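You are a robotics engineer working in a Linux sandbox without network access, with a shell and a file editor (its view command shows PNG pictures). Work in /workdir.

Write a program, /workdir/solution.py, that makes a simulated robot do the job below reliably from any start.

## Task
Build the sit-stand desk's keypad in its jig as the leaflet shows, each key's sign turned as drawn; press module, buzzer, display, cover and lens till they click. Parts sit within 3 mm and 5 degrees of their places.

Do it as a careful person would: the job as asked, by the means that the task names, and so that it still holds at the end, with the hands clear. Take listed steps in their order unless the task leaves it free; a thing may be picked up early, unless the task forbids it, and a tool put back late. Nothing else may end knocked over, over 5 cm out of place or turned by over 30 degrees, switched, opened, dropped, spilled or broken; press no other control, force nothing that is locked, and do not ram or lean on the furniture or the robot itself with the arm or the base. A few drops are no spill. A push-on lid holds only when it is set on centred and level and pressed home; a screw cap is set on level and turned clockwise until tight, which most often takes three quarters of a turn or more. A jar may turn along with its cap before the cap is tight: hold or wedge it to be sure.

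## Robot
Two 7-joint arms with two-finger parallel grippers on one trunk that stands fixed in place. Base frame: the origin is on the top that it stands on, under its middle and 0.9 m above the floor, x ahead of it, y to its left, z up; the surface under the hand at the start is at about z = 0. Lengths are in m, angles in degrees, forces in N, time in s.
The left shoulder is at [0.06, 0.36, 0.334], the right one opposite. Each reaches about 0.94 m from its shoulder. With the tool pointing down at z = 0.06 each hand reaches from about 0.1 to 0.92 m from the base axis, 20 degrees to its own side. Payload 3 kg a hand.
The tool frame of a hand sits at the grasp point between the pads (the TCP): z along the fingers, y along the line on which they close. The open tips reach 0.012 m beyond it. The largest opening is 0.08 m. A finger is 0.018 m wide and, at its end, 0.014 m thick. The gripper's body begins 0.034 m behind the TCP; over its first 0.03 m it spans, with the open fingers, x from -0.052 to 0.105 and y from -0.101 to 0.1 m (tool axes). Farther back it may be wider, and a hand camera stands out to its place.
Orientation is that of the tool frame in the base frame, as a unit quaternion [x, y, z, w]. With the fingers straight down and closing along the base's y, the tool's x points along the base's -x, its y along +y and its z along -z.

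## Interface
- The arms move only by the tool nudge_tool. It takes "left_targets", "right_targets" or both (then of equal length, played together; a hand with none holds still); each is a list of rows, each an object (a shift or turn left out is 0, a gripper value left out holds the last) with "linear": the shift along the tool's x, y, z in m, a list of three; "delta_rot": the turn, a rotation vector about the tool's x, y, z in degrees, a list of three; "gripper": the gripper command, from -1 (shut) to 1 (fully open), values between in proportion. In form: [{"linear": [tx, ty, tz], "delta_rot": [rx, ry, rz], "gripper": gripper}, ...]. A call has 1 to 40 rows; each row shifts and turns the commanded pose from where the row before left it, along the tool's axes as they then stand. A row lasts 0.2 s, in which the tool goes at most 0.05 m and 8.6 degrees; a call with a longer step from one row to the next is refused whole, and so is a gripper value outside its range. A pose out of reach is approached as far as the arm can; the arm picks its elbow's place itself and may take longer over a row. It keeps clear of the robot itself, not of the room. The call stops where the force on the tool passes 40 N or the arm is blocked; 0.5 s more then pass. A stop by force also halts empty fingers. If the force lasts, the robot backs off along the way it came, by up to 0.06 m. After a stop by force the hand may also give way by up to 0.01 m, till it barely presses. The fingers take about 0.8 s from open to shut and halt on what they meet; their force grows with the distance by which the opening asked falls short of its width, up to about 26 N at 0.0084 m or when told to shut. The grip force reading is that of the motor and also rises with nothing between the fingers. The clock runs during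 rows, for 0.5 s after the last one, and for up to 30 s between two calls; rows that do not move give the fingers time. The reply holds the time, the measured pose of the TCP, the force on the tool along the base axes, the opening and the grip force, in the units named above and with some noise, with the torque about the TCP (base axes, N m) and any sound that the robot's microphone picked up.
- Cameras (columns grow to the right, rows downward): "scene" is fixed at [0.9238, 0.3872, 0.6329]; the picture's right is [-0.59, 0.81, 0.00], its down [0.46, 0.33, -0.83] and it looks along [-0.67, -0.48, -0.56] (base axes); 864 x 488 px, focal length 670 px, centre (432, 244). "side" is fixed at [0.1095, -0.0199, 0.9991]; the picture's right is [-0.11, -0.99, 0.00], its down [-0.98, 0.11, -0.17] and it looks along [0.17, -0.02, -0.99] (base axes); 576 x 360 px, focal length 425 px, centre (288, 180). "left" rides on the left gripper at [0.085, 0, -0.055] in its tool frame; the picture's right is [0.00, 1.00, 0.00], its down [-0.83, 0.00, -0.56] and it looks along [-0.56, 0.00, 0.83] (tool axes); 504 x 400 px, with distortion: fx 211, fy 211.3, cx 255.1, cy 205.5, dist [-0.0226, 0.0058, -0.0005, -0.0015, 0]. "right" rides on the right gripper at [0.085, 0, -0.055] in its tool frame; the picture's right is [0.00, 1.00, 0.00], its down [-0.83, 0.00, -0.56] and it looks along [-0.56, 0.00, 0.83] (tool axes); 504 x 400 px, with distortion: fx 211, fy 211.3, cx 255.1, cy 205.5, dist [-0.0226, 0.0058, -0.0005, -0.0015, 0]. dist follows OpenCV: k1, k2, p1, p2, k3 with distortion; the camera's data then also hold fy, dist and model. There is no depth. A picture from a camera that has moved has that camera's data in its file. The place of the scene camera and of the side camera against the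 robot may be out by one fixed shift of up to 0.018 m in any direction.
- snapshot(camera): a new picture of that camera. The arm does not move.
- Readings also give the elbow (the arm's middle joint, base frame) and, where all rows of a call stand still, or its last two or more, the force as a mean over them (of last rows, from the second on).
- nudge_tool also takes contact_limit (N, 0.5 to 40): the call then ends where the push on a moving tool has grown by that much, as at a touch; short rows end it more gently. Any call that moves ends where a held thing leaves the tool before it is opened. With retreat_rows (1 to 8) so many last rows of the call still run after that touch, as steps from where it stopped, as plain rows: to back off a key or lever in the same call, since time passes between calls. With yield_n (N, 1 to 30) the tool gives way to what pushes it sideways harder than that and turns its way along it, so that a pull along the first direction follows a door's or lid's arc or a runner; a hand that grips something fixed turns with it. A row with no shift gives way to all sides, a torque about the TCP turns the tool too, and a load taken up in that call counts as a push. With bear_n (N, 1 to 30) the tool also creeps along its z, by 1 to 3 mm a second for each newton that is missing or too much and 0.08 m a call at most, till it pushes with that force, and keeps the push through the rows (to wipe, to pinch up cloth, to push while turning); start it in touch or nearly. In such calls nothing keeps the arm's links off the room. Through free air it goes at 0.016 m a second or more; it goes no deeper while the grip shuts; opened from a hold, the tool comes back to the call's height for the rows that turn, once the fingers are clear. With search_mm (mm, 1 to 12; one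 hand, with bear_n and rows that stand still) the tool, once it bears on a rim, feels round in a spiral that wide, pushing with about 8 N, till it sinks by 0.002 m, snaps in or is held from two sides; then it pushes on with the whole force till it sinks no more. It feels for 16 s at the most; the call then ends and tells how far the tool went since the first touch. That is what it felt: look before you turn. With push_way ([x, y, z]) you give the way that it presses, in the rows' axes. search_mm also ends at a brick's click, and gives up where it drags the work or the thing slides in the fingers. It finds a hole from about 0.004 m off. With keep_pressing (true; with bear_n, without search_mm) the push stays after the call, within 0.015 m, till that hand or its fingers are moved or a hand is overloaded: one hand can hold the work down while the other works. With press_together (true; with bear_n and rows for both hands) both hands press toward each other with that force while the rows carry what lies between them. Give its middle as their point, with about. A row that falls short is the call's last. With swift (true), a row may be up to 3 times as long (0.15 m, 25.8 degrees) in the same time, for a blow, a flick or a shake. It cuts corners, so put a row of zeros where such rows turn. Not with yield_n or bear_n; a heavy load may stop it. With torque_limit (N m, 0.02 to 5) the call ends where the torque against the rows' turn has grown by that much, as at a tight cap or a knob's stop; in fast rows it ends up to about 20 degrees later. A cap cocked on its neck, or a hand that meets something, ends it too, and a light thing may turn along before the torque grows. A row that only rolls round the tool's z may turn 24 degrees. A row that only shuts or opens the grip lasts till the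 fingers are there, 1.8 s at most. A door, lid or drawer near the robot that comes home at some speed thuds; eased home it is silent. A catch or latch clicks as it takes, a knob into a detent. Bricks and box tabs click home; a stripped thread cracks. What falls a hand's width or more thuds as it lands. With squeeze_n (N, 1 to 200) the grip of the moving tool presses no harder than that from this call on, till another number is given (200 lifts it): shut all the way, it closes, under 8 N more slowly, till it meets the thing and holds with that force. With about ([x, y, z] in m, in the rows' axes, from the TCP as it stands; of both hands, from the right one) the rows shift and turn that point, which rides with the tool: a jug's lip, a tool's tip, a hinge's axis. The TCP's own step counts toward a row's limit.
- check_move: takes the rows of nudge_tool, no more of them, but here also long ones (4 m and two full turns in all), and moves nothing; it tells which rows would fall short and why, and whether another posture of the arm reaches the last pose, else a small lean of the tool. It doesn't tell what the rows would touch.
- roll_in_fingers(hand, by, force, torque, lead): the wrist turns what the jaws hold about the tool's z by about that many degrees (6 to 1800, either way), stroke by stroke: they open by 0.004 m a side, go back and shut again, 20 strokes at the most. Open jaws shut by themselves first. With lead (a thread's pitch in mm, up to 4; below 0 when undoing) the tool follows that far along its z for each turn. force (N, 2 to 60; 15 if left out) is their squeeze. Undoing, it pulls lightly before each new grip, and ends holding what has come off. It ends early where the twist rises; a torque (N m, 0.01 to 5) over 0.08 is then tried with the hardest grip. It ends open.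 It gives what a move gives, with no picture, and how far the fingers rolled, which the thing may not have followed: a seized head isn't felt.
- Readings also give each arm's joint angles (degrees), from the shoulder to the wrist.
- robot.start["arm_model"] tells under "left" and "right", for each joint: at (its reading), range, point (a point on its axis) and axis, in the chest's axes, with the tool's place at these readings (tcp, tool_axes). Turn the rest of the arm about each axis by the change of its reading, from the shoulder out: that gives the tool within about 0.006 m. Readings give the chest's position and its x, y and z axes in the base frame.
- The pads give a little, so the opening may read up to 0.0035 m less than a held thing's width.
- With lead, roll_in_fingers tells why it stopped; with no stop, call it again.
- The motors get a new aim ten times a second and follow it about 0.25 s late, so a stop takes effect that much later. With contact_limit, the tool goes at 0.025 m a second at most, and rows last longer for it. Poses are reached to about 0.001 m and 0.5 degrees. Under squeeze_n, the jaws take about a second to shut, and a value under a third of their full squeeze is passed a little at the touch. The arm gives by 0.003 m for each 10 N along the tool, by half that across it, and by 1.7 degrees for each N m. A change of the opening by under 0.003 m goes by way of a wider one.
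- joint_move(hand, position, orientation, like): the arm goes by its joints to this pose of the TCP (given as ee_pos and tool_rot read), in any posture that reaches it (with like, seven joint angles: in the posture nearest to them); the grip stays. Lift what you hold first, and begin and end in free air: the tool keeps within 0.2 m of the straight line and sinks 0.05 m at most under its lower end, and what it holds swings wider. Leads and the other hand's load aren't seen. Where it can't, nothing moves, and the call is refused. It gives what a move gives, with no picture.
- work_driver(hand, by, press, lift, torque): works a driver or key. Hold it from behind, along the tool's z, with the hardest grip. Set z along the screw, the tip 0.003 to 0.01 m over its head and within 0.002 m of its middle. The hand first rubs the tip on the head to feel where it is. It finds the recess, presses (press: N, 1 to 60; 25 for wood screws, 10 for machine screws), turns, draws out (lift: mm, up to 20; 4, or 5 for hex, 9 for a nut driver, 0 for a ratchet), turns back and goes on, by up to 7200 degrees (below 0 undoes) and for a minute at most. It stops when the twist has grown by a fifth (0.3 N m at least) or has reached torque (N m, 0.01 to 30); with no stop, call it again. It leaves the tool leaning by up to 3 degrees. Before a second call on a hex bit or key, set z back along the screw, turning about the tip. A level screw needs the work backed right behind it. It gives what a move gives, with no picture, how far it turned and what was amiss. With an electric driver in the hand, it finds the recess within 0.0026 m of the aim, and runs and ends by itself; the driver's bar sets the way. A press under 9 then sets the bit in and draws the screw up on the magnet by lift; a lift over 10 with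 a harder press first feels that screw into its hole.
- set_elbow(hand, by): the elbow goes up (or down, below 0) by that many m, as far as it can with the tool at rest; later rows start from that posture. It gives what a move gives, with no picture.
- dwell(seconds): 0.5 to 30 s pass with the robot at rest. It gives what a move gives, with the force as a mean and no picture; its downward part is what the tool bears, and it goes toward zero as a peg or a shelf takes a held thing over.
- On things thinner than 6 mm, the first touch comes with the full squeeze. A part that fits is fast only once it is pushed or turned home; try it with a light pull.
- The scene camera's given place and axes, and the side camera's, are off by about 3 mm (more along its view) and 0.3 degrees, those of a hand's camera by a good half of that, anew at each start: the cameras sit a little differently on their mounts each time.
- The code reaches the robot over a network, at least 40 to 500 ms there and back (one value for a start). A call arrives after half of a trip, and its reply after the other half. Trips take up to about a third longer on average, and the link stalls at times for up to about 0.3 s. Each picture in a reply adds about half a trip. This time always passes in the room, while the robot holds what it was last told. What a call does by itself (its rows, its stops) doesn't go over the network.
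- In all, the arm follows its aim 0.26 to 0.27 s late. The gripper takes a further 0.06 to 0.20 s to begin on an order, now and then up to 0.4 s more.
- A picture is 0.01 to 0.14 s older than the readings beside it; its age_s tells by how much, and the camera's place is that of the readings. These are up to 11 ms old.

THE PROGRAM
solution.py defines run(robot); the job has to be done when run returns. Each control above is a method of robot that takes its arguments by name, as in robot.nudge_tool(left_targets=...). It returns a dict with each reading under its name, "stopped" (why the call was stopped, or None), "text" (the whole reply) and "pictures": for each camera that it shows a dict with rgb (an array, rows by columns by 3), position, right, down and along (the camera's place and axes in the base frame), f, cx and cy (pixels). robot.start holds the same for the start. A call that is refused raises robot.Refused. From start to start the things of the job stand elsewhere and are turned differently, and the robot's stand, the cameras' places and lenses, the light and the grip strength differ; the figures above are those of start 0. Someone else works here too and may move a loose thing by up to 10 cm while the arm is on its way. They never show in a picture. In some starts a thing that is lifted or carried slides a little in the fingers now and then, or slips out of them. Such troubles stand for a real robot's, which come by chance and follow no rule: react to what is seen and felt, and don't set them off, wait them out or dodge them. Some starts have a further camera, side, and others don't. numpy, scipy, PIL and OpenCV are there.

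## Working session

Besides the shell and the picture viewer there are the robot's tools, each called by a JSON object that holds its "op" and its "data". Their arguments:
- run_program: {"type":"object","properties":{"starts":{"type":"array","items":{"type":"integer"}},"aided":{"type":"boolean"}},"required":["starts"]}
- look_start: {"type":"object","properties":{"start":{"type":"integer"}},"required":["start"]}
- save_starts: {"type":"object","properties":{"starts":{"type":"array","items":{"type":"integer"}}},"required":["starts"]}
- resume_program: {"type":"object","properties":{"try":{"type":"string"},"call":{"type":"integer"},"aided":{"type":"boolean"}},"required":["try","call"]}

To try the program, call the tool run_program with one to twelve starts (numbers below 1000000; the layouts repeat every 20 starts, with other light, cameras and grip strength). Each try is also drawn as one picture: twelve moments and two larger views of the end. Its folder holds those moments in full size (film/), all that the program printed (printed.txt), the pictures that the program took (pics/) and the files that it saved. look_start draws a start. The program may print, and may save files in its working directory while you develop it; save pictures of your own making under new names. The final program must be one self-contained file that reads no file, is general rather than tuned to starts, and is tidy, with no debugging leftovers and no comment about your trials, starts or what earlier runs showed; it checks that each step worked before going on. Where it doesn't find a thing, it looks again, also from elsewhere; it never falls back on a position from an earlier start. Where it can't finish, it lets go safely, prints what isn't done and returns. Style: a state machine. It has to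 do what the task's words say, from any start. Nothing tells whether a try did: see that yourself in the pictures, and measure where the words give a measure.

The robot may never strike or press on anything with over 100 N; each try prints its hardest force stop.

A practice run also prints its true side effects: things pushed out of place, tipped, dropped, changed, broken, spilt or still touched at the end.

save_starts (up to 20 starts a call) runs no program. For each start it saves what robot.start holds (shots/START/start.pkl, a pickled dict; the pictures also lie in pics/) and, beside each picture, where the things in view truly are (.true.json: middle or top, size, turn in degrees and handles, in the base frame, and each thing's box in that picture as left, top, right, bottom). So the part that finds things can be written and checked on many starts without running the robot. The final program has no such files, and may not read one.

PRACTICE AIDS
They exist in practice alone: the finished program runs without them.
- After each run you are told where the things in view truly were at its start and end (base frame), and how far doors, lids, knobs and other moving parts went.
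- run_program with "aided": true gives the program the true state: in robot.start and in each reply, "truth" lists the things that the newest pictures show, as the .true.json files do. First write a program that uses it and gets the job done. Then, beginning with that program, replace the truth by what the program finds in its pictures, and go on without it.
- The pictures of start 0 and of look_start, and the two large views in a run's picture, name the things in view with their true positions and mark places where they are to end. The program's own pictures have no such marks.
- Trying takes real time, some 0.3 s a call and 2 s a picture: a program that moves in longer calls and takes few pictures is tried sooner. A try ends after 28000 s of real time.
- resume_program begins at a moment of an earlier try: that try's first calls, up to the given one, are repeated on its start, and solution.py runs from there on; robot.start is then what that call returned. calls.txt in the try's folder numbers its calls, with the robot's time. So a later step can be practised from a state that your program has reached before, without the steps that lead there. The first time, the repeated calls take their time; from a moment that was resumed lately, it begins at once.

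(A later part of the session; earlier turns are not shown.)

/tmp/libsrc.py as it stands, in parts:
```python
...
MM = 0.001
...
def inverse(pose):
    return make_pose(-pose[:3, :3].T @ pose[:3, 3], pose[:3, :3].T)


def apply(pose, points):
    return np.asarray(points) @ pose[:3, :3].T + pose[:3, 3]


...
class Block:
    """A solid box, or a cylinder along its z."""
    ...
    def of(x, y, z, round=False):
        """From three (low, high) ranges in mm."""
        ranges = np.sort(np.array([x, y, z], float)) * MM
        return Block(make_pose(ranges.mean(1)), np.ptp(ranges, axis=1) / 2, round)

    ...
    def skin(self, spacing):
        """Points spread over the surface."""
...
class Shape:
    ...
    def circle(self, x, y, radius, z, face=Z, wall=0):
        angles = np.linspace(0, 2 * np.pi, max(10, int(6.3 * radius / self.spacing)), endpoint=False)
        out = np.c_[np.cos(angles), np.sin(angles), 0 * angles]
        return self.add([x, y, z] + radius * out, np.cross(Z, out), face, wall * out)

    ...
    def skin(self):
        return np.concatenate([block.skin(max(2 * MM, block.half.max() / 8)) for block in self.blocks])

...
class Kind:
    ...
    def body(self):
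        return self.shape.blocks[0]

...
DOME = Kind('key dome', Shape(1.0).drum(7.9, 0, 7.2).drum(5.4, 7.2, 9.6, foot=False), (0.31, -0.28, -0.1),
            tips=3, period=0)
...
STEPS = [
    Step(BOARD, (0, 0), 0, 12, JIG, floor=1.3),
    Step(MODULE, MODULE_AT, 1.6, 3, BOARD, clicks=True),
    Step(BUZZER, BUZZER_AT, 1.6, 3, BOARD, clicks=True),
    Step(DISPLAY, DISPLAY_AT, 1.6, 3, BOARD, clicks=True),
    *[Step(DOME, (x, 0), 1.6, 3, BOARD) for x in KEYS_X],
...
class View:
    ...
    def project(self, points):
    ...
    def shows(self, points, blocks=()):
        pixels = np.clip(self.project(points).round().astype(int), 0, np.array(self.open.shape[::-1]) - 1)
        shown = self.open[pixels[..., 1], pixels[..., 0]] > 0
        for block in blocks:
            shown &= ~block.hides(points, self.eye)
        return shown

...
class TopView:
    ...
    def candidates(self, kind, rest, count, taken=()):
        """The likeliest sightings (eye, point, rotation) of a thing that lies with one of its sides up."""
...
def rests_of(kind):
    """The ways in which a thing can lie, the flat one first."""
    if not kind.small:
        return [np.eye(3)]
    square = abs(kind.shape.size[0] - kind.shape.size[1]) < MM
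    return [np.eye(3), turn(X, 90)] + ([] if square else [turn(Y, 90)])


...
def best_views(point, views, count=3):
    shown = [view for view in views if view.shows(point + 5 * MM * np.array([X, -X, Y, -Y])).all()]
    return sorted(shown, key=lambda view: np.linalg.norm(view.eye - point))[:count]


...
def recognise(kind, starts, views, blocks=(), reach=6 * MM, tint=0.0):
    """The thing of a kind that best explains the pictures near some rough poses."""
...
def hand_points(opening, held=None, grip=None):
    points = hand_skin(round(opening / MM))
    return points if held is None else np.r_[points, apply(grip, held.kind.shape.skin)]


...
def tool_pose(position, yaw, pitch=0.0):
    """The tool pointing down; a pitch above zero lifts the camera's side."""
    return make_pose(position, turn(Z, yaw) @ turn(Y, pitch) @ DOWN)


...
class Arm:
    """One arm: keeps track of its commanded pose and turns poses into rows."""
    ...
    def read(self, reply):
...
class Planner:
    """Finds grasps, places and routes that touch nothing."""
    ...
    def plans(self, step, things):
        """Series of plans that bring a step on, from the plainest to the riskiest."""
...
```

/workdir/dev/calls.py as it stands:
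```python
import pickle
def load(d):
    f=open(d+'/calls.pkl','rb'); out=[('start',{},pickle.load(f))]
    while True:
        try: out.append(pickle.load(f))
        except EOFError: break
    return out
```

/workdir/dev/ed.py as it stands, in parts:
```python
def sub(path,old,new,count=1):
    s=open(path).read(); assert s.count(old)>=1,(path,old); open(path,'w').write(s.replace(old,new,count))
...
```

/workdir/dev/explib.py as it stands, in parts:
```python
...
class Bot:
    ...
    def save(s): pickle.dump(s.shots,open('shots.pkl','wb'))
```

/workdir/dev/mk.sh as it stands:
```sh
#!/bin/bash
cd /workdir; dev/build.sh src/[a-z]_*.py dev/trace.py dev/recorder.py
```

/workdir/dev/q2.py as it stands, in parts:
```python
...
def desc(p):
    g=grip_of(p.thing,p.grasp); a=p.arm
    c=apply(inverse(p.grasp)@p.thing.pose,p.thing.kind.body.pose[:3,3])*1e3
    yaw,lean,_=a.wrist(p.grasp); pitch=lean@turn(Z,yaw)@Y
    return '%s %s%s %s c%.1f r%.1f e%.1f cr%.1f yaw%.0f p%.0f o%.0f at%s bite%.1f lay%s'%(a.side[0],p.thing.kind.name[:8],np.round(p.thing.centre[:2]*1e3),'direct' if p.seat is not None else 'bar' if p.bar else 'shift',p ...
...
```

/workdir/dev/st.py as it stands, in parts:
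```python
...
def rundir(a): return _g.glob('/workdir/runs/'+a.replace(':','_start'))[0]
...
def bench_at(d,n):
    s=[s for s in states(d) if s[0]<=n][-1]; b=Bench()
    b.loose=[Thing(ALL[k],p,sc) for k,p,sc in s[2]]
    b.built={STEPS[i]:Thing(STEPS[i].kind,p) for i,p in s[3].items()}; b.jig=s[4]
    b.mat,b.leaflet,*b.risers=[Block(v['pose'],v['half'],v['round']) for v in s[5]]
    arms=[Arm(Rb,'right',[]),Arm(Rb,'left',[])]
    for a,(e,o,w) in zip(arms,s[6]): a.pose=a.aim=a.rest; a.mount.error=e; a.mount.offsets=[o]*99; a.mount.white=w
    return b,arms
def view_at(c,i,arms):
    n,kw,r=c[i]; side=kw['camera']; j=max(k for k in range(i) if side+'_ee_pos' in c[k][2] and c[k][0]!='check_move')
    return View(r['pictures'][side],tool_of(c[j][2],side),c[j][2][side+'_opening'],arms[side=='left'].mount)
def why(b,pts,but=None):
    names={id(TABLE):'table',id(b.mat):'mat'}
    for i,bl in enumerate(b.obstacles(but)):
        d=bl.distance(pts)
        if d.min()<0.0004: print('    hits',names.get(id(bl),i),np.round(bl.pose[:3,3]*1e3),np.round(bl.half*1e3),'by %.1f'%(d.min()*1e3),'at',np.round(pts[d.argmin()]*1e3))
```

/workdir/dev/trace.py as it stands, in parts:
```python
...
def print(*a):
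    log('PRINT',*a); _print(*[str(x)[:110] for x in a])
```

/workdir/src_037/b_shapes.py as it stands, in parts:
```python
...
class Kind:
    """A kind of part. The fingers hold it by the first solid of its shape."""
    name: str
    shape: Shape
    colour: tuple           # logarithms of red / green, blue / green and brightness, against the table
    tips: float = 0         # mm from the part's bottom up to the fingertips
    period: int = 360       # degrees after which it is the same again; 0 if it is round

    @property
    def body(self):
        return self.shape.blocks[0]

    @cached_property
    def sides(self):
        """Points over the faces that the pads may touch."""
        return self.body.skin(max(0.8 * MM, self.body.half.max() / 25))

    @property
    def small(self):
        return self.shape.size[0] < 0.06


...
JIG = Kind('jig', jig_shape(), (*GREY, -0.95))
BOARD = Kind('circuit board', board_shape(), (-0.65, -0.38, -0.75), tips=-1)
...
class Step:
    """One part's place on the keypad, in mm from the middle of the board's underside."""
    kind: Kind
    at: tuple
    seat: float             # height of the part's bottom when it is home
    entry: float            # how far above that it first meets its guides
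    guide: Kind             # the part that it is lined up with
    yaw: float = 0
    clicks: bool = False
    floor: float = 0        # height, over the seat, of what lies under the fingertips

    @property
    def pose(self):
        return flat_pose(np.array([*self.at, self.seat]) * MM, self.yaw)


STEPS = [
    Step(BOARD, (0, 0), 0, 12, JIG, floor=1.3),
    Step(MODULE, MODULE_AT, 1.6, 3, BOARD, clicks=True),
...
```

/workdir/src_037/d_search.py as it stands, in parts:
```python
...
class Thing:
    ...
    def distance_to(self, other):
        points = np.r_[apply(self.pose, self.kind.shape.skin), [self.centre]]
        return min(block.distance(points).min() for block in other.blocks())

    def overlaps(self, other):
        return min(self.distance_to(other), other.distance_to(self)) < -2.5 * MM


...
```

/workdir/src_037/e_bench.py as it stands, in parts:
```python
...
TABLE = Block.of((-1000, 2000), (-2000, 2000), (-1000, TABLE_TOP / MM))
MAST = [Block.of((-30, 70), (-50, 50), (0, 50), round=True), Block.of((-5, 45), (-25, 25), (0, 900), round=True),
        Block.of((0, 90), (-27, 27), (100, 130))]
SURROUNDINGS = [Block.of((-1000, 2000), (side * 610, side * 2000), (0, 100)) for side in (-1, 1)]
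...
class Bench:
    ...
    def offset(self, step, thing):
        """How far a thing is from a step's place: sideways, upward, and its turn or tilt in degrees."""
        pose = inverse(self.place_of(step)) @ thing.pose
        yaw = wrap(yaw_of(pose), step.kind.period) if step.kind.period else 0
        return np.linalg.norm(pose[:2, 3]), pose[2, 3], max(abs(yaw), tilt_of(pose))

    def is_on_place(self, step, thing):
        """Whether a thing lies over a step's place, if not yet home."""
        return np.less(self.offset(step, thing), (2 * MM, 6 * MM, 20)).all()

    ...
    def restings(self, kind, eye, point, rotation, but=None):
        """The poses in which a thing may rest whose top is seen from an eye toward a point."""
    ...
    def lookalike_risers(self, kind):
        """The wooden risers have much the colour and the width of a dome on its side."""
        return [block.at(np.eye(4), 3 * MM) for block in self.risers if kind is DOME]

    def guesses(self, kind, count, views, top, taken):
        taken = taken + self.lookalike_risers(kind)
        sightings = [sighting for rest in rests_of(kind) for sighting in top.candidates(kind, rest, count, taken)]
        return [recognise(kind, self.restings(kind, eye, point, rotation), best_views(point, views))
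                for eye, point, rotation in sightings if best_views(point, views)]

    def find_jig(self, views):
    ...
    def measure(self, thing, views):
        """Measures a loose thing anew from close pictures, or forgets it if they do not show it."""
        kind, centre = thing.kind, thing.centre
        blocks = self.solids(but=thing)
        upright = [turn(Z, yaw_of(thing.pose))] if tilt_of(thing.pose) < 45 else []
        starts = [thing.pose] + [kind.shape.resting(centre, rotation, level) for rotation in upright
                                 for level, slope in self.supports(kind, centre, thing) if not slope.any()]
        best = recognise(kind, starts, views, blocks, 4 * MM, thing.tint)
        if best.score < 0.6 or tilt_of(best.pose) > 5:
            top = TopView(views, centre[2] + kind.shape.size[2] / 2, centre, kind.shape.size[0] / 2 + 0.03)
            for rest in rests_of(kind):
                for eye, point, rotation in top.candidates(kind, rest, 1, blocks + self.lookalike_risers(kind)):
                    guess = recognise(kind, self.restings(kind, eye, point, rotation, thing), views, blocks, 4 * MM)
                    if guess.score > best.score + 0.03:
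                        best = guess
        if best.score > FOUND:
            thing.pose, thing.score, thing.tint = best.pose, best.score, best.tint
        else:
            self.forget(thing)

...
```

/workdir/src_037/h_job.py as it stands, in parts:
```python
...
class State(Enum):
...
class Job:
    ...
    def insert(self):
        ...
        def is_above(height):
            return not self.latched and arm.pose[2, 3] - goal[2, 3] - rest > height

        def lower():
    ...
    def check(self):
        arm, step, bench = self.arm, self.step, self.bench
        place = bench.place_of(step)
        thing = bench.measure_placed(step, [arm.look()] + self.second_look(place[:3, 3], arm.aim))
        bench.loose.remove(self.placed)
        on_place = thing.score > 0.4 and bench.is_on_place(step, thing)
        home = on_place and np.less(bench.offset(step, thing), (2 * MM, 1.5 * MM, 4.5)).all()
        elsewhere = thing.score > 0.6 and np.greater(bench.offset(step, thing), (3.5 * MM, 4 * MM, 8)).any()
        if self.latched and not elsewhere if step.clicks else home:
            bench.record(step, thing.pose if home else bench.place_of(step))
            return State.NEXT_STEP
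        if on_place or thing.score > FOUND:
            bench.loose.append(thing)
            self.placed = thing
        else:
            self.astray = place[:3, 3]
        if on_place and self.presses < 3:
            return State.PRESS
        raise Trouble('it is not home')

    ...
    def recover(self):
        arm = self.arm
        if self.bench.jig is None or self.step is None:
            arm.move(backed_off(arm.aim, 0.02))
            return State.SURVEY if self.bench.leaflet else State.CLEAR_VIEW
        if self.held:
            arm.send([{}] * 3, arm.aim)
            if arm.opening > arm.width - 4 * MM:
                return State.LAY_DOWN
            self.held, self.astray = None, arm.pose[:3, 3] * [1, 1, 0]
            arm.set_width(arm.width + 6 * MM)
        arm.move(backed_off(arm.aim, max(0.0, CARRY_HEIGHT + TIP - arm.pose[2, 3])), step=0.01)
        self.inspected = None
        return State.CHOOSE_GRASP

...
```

View /workdir/v/m.png

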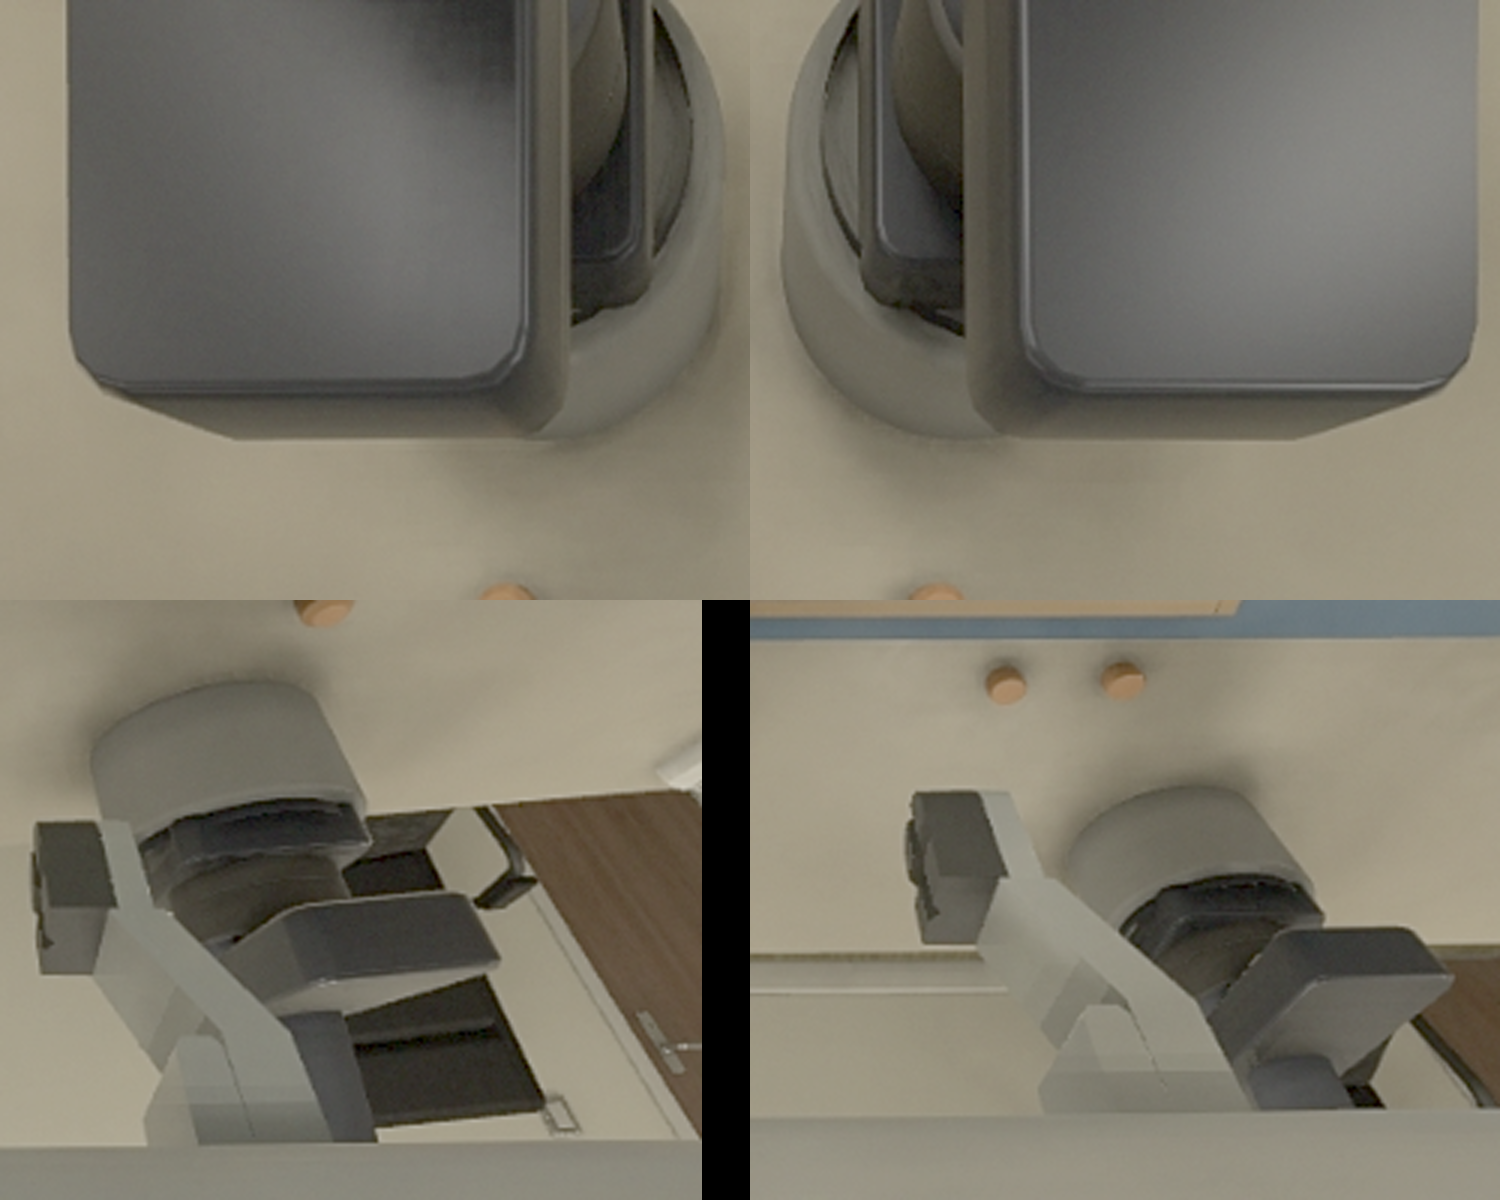

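```bash
cd /workdir; ls runs/*/calls.pkl | tr '\n' ' '; cat > /tmp/m.py <<'E'
exec(open('/workdir/dev/st.py').read())
from PIL import Image
M=[Block.of((-45,55),(-50,50),(0,50),round=True),Block.of((0,73),(-26,26),(88,108))]
ims=[]
for a in sys.argv[1:]:
    d=rundir(a); c=load(d); b,arms=bench_at(d,130)
    best=None
    for i,(n,kw,r) in enumerate(c[:400]):
        if n!='snapshot': continue
        v=view_at(c,i,arms); p=np.array([[0.073,y,0.1] for y in (-.026,0,.026)]+[[0.05,0,0.02]])
        if v.shows(p).all() and (best is None or np.linalg.norm(v.eye-p[1])<best[0]): best=(np.linalg.norm(v.eye-p[1]),i,v)
    if not best: print(a,'none'); continue
    _,i,v=best; print(a,i,np.round(v.eye*1e3))
    im=(np.clip(c[i][2]['pictures'][c[i][1]['camera']]['rgb'].astype(float)/255,0,1)**0.5*255).astype(np.uint8)
    im=cv2.resize(im,None,fx=2,fy=2,interpolation=cv2.INTER_CUBIC)
    for p in v.project(M[1].skin(1)): cv2.circle(im,tuple((p*2).round().astype(int)),2,(255,255,0),-1)
    for z in (0,.05):
        for p in v.project(np.array([[0.005+.05*np.cos(t),.05*np.sin(t),z] for t in np.arange(-1.6,1.6,.2)])): cv2.circle(im,tuple((p*2).round().astype(int)),1,(255,0,0),-1)
    im=cv2.copyMakeBorder(im,200,200,200,200,0); x,y=(v.project([0.05,0,0.07])*2+200).round().astype(int)
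    ims.append(im[y-170:y+170,x-170:x+170])
while len(ims)%4: ims.append(ims[0]*0)
Image.fromarray(np.vstack([np.hstack(ims[k:k+4]) for k in range(0,len(ims),4)])).save('v/m.png')
E
python3 /tmp/m.py 037:53 037:62 037:73 037:82 037:96 037:110 037:113 037:116 037:130 037:150 037:170 037:93
```

```text
runs/005_start0/calls.pkl runs/006_start0/calls.pkl runs/008_start0/calls.pkl runs/009_start0/calls.pkl runs/010_start0/calls.pkl runs/011_start22/calls.pkl runs/011_start24/calls.pkl runs/012_start22/calls.pkl runs/012_start24/calls.pkl runs/012_start25/calls.pkl runs/012_start27/calls.pkl runs/012_start29/calls.pkl runs/012_start33/calls.pkl runs/012_start34/calls.pkl runs/012_start37/calls.pkl runs/013_start20/calls.pkl runs/013_start21/calls.pkl runs/017_start23/calls.pkl runs/018_start24/calls.pkl runs/019_start25/calls.pkl runs/020_start33/calls.pkl runs/020_start36/calls.pkl runs/020_start37/calls.pkl runs/020_start38/calls.pkl runs/023_start36/calls.pkl runs/027_start43/calls.pkl runs/027_start48/calls.pkl runs/027_start52/calls.pkl runs/027_start59/calls.pkl runs/037_start110/calls.pkl runs/037_start113/calls.pkl runs/037_start116/calls.pkl runs/037_start130/calls.pkl runs/037_start150/calls.pkl runs/037_start170/calls.pkl runs/037_start53/calls.pkl runs/037_start62/calls.pkl runs/037_start73/calls.pkl runs/037_start82/calls.pkl runs/037_start93/calls.pkl runs/037_start96/calls.pkl 037:53 none
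037:62 none
037:73 350 [294. 218. 208.]
037:82 none
037:96 none
037:110 none
037:113 369 [296. 216. 211.]
037:116 none
037:130 none
037:150 none
037:170 none
037:93 345 [297. 216. 214.]
```

View /workdir/v/m.png

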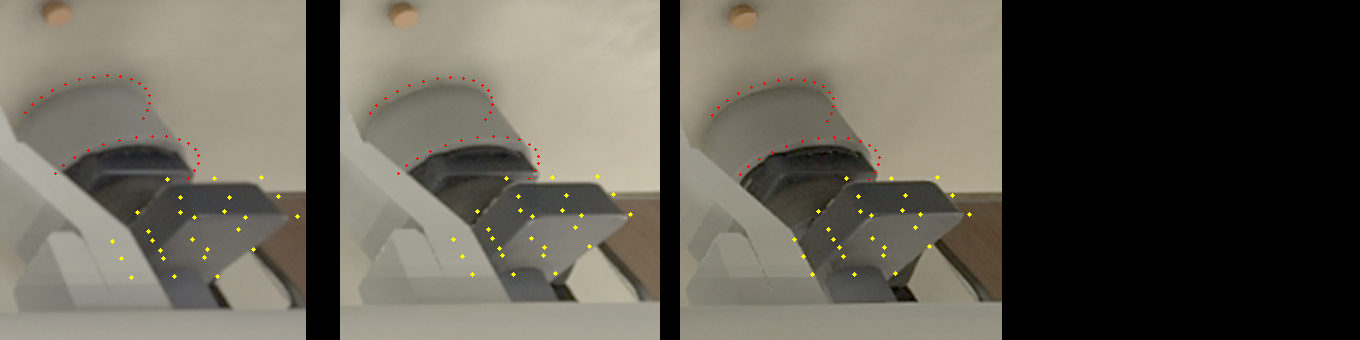

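```bash
cd /workdir; cat > /tmp/m.py <<'E'
exec(open('/workdir/dev/st.py').read())
from PIL import Image
M=[Block.of((-50,50),(-50,50),(0,50),round=True),Block.of((0,73),(-26,26),(88,108))]
ims=[]
for a in sys.argv[1:]:
    d=rundir(a); c=load(d); arms=[Arm(Rb,'right',[]),Arm(Rb,'left',[])]
    best=None
    for i,(n,kw,r) in enumerate(c):
        if n!='snapshot': continue
        v=view_at(c,i,arms); p=np.array([[0.073,y,0.1] for y in (-.026,0,.026)]+[[0.05,0,0.02],[0.02,0,0.15],[0.02,0,0.2]])
        k=(-v.shows(p).sum(),np.linalg.norm(v.eye-p[1]))
        if k[0]<-1 and (best is None or k<best[0]): best=(k,i,v)
    if not best: print(a,'none'); continue
    k,i,v=best; print(a,i,k,np.round(v.eye*1e3))
    im=(np.clip(c[i][2]['pictures'][c[i][1]['camera']]['rgb'].astype(float)/255,0,1)**0.5*255).astype(np.uint8)
    im=cv2.resize(im,None,fx=2,fy=2,interpolation=cv2.INTER_CUBIC)
    for p in v.project(M[1].skin(1)): cv2.circle(im,tuple((p*2).round().astype(int)),2,(255,255,0),-1)
    for z in (0,.05):
        for p in v.project(np.array([[.05*np.cos(t),.05*np.sin(t),z] for t in np.arange(-1.6,1.6,.2)])): cv2.circle(im,tuple((p*2).round().astype(int)),1,(255,0,0),-1)
    for z in (0.11,.15,.2):
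        for p in v.project(np.array([[.02+.025*np.cos(t),.025*np.sin(t),z] for t in np.arange(-3.2,3.2,.4)])): cv2.circle(im,tuple((p*2).round().astype(int)),1,(0,255,0),-1)
    im=cv2.copyMakeBorder(im,300,300,300,300,0); x,y=(v.project([0.05,0,0.09])*2+300).round().astype(int)
    ims.append(im[y-170:y+170,x-170:x+170])
while len(ims)%4: ims.append(ims[0]*0)
Image.fromarray(np.vstack([np.hstack(ims[k:k+4]) for k in range(0,len(ims),4)])).save('v/m.png')
E
python3 /tmp/m.py 037:62 037:82 037:96 037:110 037:116 037:130 037:93 027:43 027:48 027:52 027:59 020:37 020:38 018:24 019:25 017:23
```

```text
037:62 495 (np.int64(-4), np.float64(0.3663329234546465)) [438.  16.  70.]
037:82 275 (np.int64(-2), np.float64(0.30143924676552436)) [297. 169. 210.]
037:96 558 (np.int64(-3), np.float64(0.24570236831583997)) [286.  22. 220.]
037:110 923 (np.int64(-4), np.float64(0.37237585037934634)) [417. 140.  71.]
037:116 none
037:130 814 (np.int64(-3), np.float64(0.17790815010917466)) [200. -30. 221.]
037:93 674 (np.int64(-4), np.float64(0.08774966880351175)) [ 97.  41. 174.]
027:43 none
027:48 none
027:52 none
027:59 none
020:37 none
020:38 none
018:24 none
019:25 none
017:23 none
```

View /workdir/v/m.png

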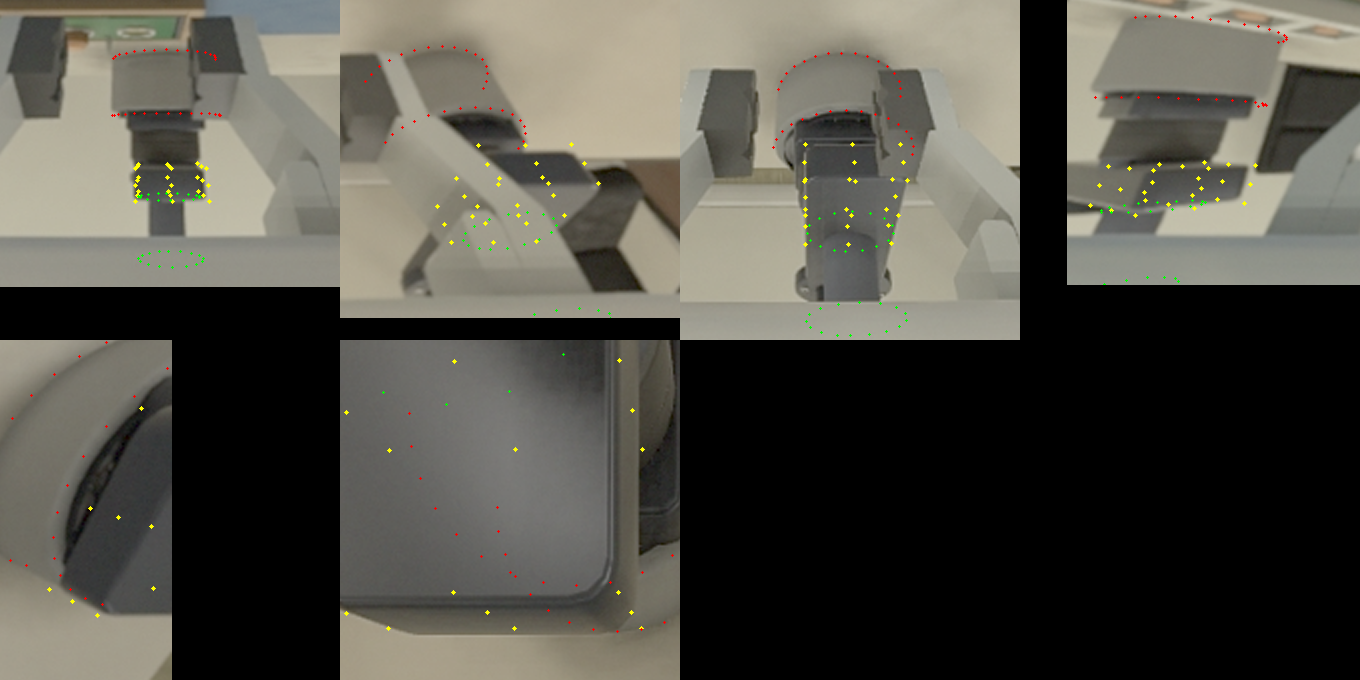

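```bash
cd /workdir; cat dev/ed.py dev/lib.py; python3 - <<'E'
exec(open('dev/ed.py').read())
sub('src/e_bench.py','''MAST = [Block.of((-30, 70), (-50, 50), (0, 50), round=True), Block.of((-5, 45), (-25, 25), (0, 900), round=True),
        Block.of((0, 90), (-27, 27), (100, 130))]''','''MAST = [Block.of((-50, 50), (-50, 50), (0, 62), round=True), Block.of((-5, 45), (-25, 25), (0, 900), round=True),
        Block.of((-40, 74), (-27, 27), (85, 110))]''')
sub('src/h_job.py','''            return not self.latched and arm.pose[2, 3] - goal[2, 3] - rest > height
''','''            return arm.holds and not self.latched and arm.pose[2, 3] - goal[2, 3] - rest > height
''')
sub('src/h_job.py','''            if arm.opening > arm.width - 4 * MM:
                return State.LAY_DOWN''','''            if arm.holds:
                return State.LAY_DOWN''')
sub('src/f_arm.py','''    @property
    def wound_up(self):''','''    @property
    def holds(self):
        """Whether the fingers still stand as far apart as the thing that they took is wide."""
        return self.opening > self.width - 4 * MM

    @property
    def wound_up(self):''')
sub('src/b_shapes.py','''    floor: float = 0        # height, over the seat, of what lies under the fingertips
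''','''    floor: float = 0        # height, over the seat, of what lies under the fingertips
    play: float = 2         # how far it may sit off its place as the guide gives it
''')
sub('src/b_shapes.py','Step(BOARD, (0, 0), 0, 12, JIG, floor=1.3)','Step(BOARD, (0, 0), 0, 12, JIG, floor=1.3, play=3)')
sub('src/e_bench.py','(2 * MM, 6 * MM, 20)','(step.play * MM, 6 * MM, 20)')
sub('src/h_job.py','''        home = on_place and np.less(bench.offset(step, thing), (2 * MM, 1.5 * MM, 4.5)).all()''','''        home = on_place and np.less(bench.offset(step, thing)[1:], (1.5 * MM, 4.5)).all()''')
E
dev/mk.sh; python3 dev/q2.py 037:93,528,dome 037:93,478,dome
```

```text
def sub(path,old,new,count=1):
    s=open(path).read(); assert s.count(old)>=1,(path,old); open(path,'w').write(s.replace(old,new,count))
def between(path,a,b,new):
    s=open(path).read(); i=s.index(a); j=s.index(b,i+1) if b else len(s); open(path,'w').write(s[:i]+new+s[j:])
# offline access to the program's library
import glob as _g, pickle, sys, time
_OFFLINE=True
for _f in sorted(_g.glob('/workdir/src/[a-z]_*.py')):
    pass
_src=''.join(open(f).read() for f in sorted(_g.glob('/workdir/src/[a-z]_*.py')))
open('/tmp/libsrc.py','w').write(_src)
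exec(compile(_src,'/tmp/libsrc.py','exec'))
sys.path.insert(0,'/workdir/dev')
from mont import mont, lab
NAMES={'circuit board':'board','radio module':'module','buzzer':'buzzer','height display':'display','key dome':'dome','key frame':'frame','arrow keycap':'arrow','sit keycap':'sit','stand keycap':'stand','keypad cover':'cover','display lens':'lens'}
def pp(P): return ' '.join('%.2f'%v for v in np.r_[P[:3,3]*1e3,turn_of(P[:3,:3]@turn(Z,-yaw_of(P)))[:2],yaw_of(P)])
def tool_of(r,side): return make_pose(r[side+'_ee_pos'],Rotation.from_quat(r[side+'_tool_rot']).as_matrix())
def draw(view,items,centre=None,half=45,z=5,gain=1.6,blocks=()):
    """items: list of (shape,pose). zoomed crop with the model's edge points"""
    c=view.project(np.array([items[0][1][:3,3] if centre is None else centre]))[0]
    hx,hy=(half,half) if np.isscalar(half) else half
    M=np.array([[z,0,hx*z-z*c[0]],[0,z,hy*z-z*c[1]]],float)
    im=cv2.convertScaleAbs(cv2.warpAffine(view.rgb[:,:,::-1].copy(),M,(int(2*hx*z),int(2*hy*z)),flags=cv2.INTER_CUBIC),alpha=gain)
    for shape,pose in items:
        if shape is None: continue
        p,t=shape.seen_from(apply(inverse(pose),view.eye)); p=apply(pose,p)
        if not len(p): continue
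        sh=view.shows(p,blocks)
        for (u,v),s in zip(view.project(p),sh):
            cv2.circle(im,(int(round((z*u+M[0,2]))),int(round(z*v+M[1,2]))),1,(0,0,255) if s else (255,0,0),-1)
    return im
2252 solution.py
037:93,528,dome [array([97., -8.,  5.]), array([97., -8.,  5.])]
    total 104s
037:93,478,dome [array([120., 113.,   6.]), array([122.,  63.,   5.])]
    1 4s r key dome[122.  63.] shift c20.6 r0.0 e0.0 cr0.0 yaw165 p-18 o30 at[ 2.2 -0.   8.5] bite7.0 lay[ 50. 106.]
    1 4s r key dome[122.  63.] shift c20.6 r0.0 e0.0 cr0.0 yaw165 p-18 o30 at[ 2.2 -0.  10. ] bite5.5 lay[ 50. 106.]
        laying 257.88 -35.45 23.61 -25.00 43.30 30.00 0.3s
    2 55s r key dome[122.  63.] shift c7.1 r0.0 e0.0 cr0.0 yaw171 p-24 o26 at[ 5.9 -0.  10.7] bite4.5 lay[ 50. 100.]
    2 55s r key dome[122.  63.] shift c7.1 r0.0 e0.0 cr0.0 yaw180 p-24 o25 at[ 5.3 -0.  11. ] bite4.5 lay[ 50. 101.]
        laying 273.44 -11.37 23.61 43.30 -25.00 -120.00 0.1s
    total 55s
```

```bash
cd /workdir; python3 - <<'E'
exec(open('dev/ed.py').read())
sub('src/d_search.py','''        points = np.r_[apply(self.pose, self.kind.shape.skin), [self.centre]]
''','''        points = apply(self.pose, np.r_[self.kind.shape.skin, [self.kind.body.pose[:3, 3]]])
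''')
E
cat > /tmp/q.py <<'E'
exec(open('/workdir/dev/q2.py').read().split("if __name__")[0])
b,arms=bench_at(rundir('037:93'),528); pl=Planner(b,arms)
D=[t for t in b.loose if 'dome' in t.kind.name]; print(D[0].overlaps(D[1])); b.loose.remove(D[1]); t=D[0]
step=next(s for s in STEPS if s.kind is DOME and s not in b.built)
t0=time.time()
for i,P in enumerate(pl.plans(step,[t])):
    L=list(itertools.islice(P,3))
    for p in L: print(i,'%.0fs'%(time.time()-t0),desc(p))
    if L: break
for pitch in (0,-10,-18,-22):
    T=tool_pose(t.centre+[0,0,0.010],180,pitch); print(pitch); why(b,apply(T,hand_points(0.03)),t)
E
python3 /tmp/q.py
```

```text
True
2 27s l key dome[97. -8.] shift c4.1 r3.0 e0.5 cr0.0 yaw-3 p47 o25 at[-8.9 -0.  13.3] bite2.0 lay[48.  1.]
2 27s r key dome[97. -8.] shift c4.1 r3.0 e0.5 cr0.0 yaw3 p47 o25 at[-8.9 -0.  13.3] bite2.0 lay[48.  1.]
2 27s r key dome[97. -8.] shift c4.2 r3.1 e0.6 cr0.0 yaw-3 p47 o25 at[-8.9 -0.  13.3] bite2.0 lay[48.  1.]
0
    hits 6 [ 0.  0. 31.] [53. 53. 34.] by -5.2 at [44. 12. 60.]
    hits 7 [ 20.   0. 450.] [ 28.  28. 453.] by -6.7 at [ 41.   0. 277.]
    hits 8 [17.  0. 98.] [60. 30. 15.] by -14.2 at [44. 12. 99.]
-10
    hits 8 [17.  0. 98.] [60. 30. 15.] by -12.6 at [ 58.  12. 100.]
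-18
    hits 8 [17.  0. 98.] [60. 30. 15.] by -10.7 at [66. 12. 93.]
    hits 30 [206.   4.  19.] [12. 12.  7.] by -1.6 at [219.  -1.  23.]
-22
    hits table [ 500.    0. -500.] [1500. 2000.  500.] by 0.3 at [101.  21.   1.]
    hits 8 [17.  0. 98.] [60. 30. 15.] by -6.7 at [69. 12. 89.]
    hits 30 [206.   4.  19.] [12. 12.  7.] by -5.2 at [211.   6.  17.]
    hits 31 [206.   4.  11.] [14. 14.  3.] by -0.0 at [219.   6.  14.]
```

```bash
cd /workdir; python3 - <<'E'
exec(open('dev/ed.py').read())
sub('src/e_bench.py','''    def guesses(self, kind, count, views, top, taken):
        taken = taken + self.lookalike_risers(kind)
        sightings = [sighting for rest in rests_of(kind) for sighting in top.candidates(kind, rest, count, taken)]
        return [recognise(kind, self.restings(kind, eye, point, rotation), best_views(point, views))
                for eye, point, rotation in sightings if best_views(point, views)]
''','''    def is_lookalike_rim(self, thing):
        """So has the jig's rim."""
        beyond = (np.abs(apply(inverse(self.jig), thing.centre)) - JIG.body.half)[:2].max()
        return thing.kind is DOME and abs(thing.pose[2, 2]) < 0.7 and -12 * MM < beyond < 2 * MM

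    def guesses(self, kind, count, views, top, taken):
        taken = taken + self.lookalike_risers(kind)
        sightings = [sighting for rest in rests_of(kind) for sighting in top.candidates(kind, rest, count, taken)]
        guesses = [recognise(kind, self.restings(kind, eye, point, rotation), best_views(point, views))
                   for eye, point, rotation in sightings if best_views(point, views)]
        return [guess for guess in guesses if not self.is_lookalike_rim(guess)]
''')
sub('src/e_bench.py','''                    if guess.score > best.score + 0.03:
''','''                    if guess.score > best.score + 0.03 and not self.is_lookalike_rim(guess):
''')
E
dev/mk.sh; cp -r src src_038
```

```text
2258 solution.py
```

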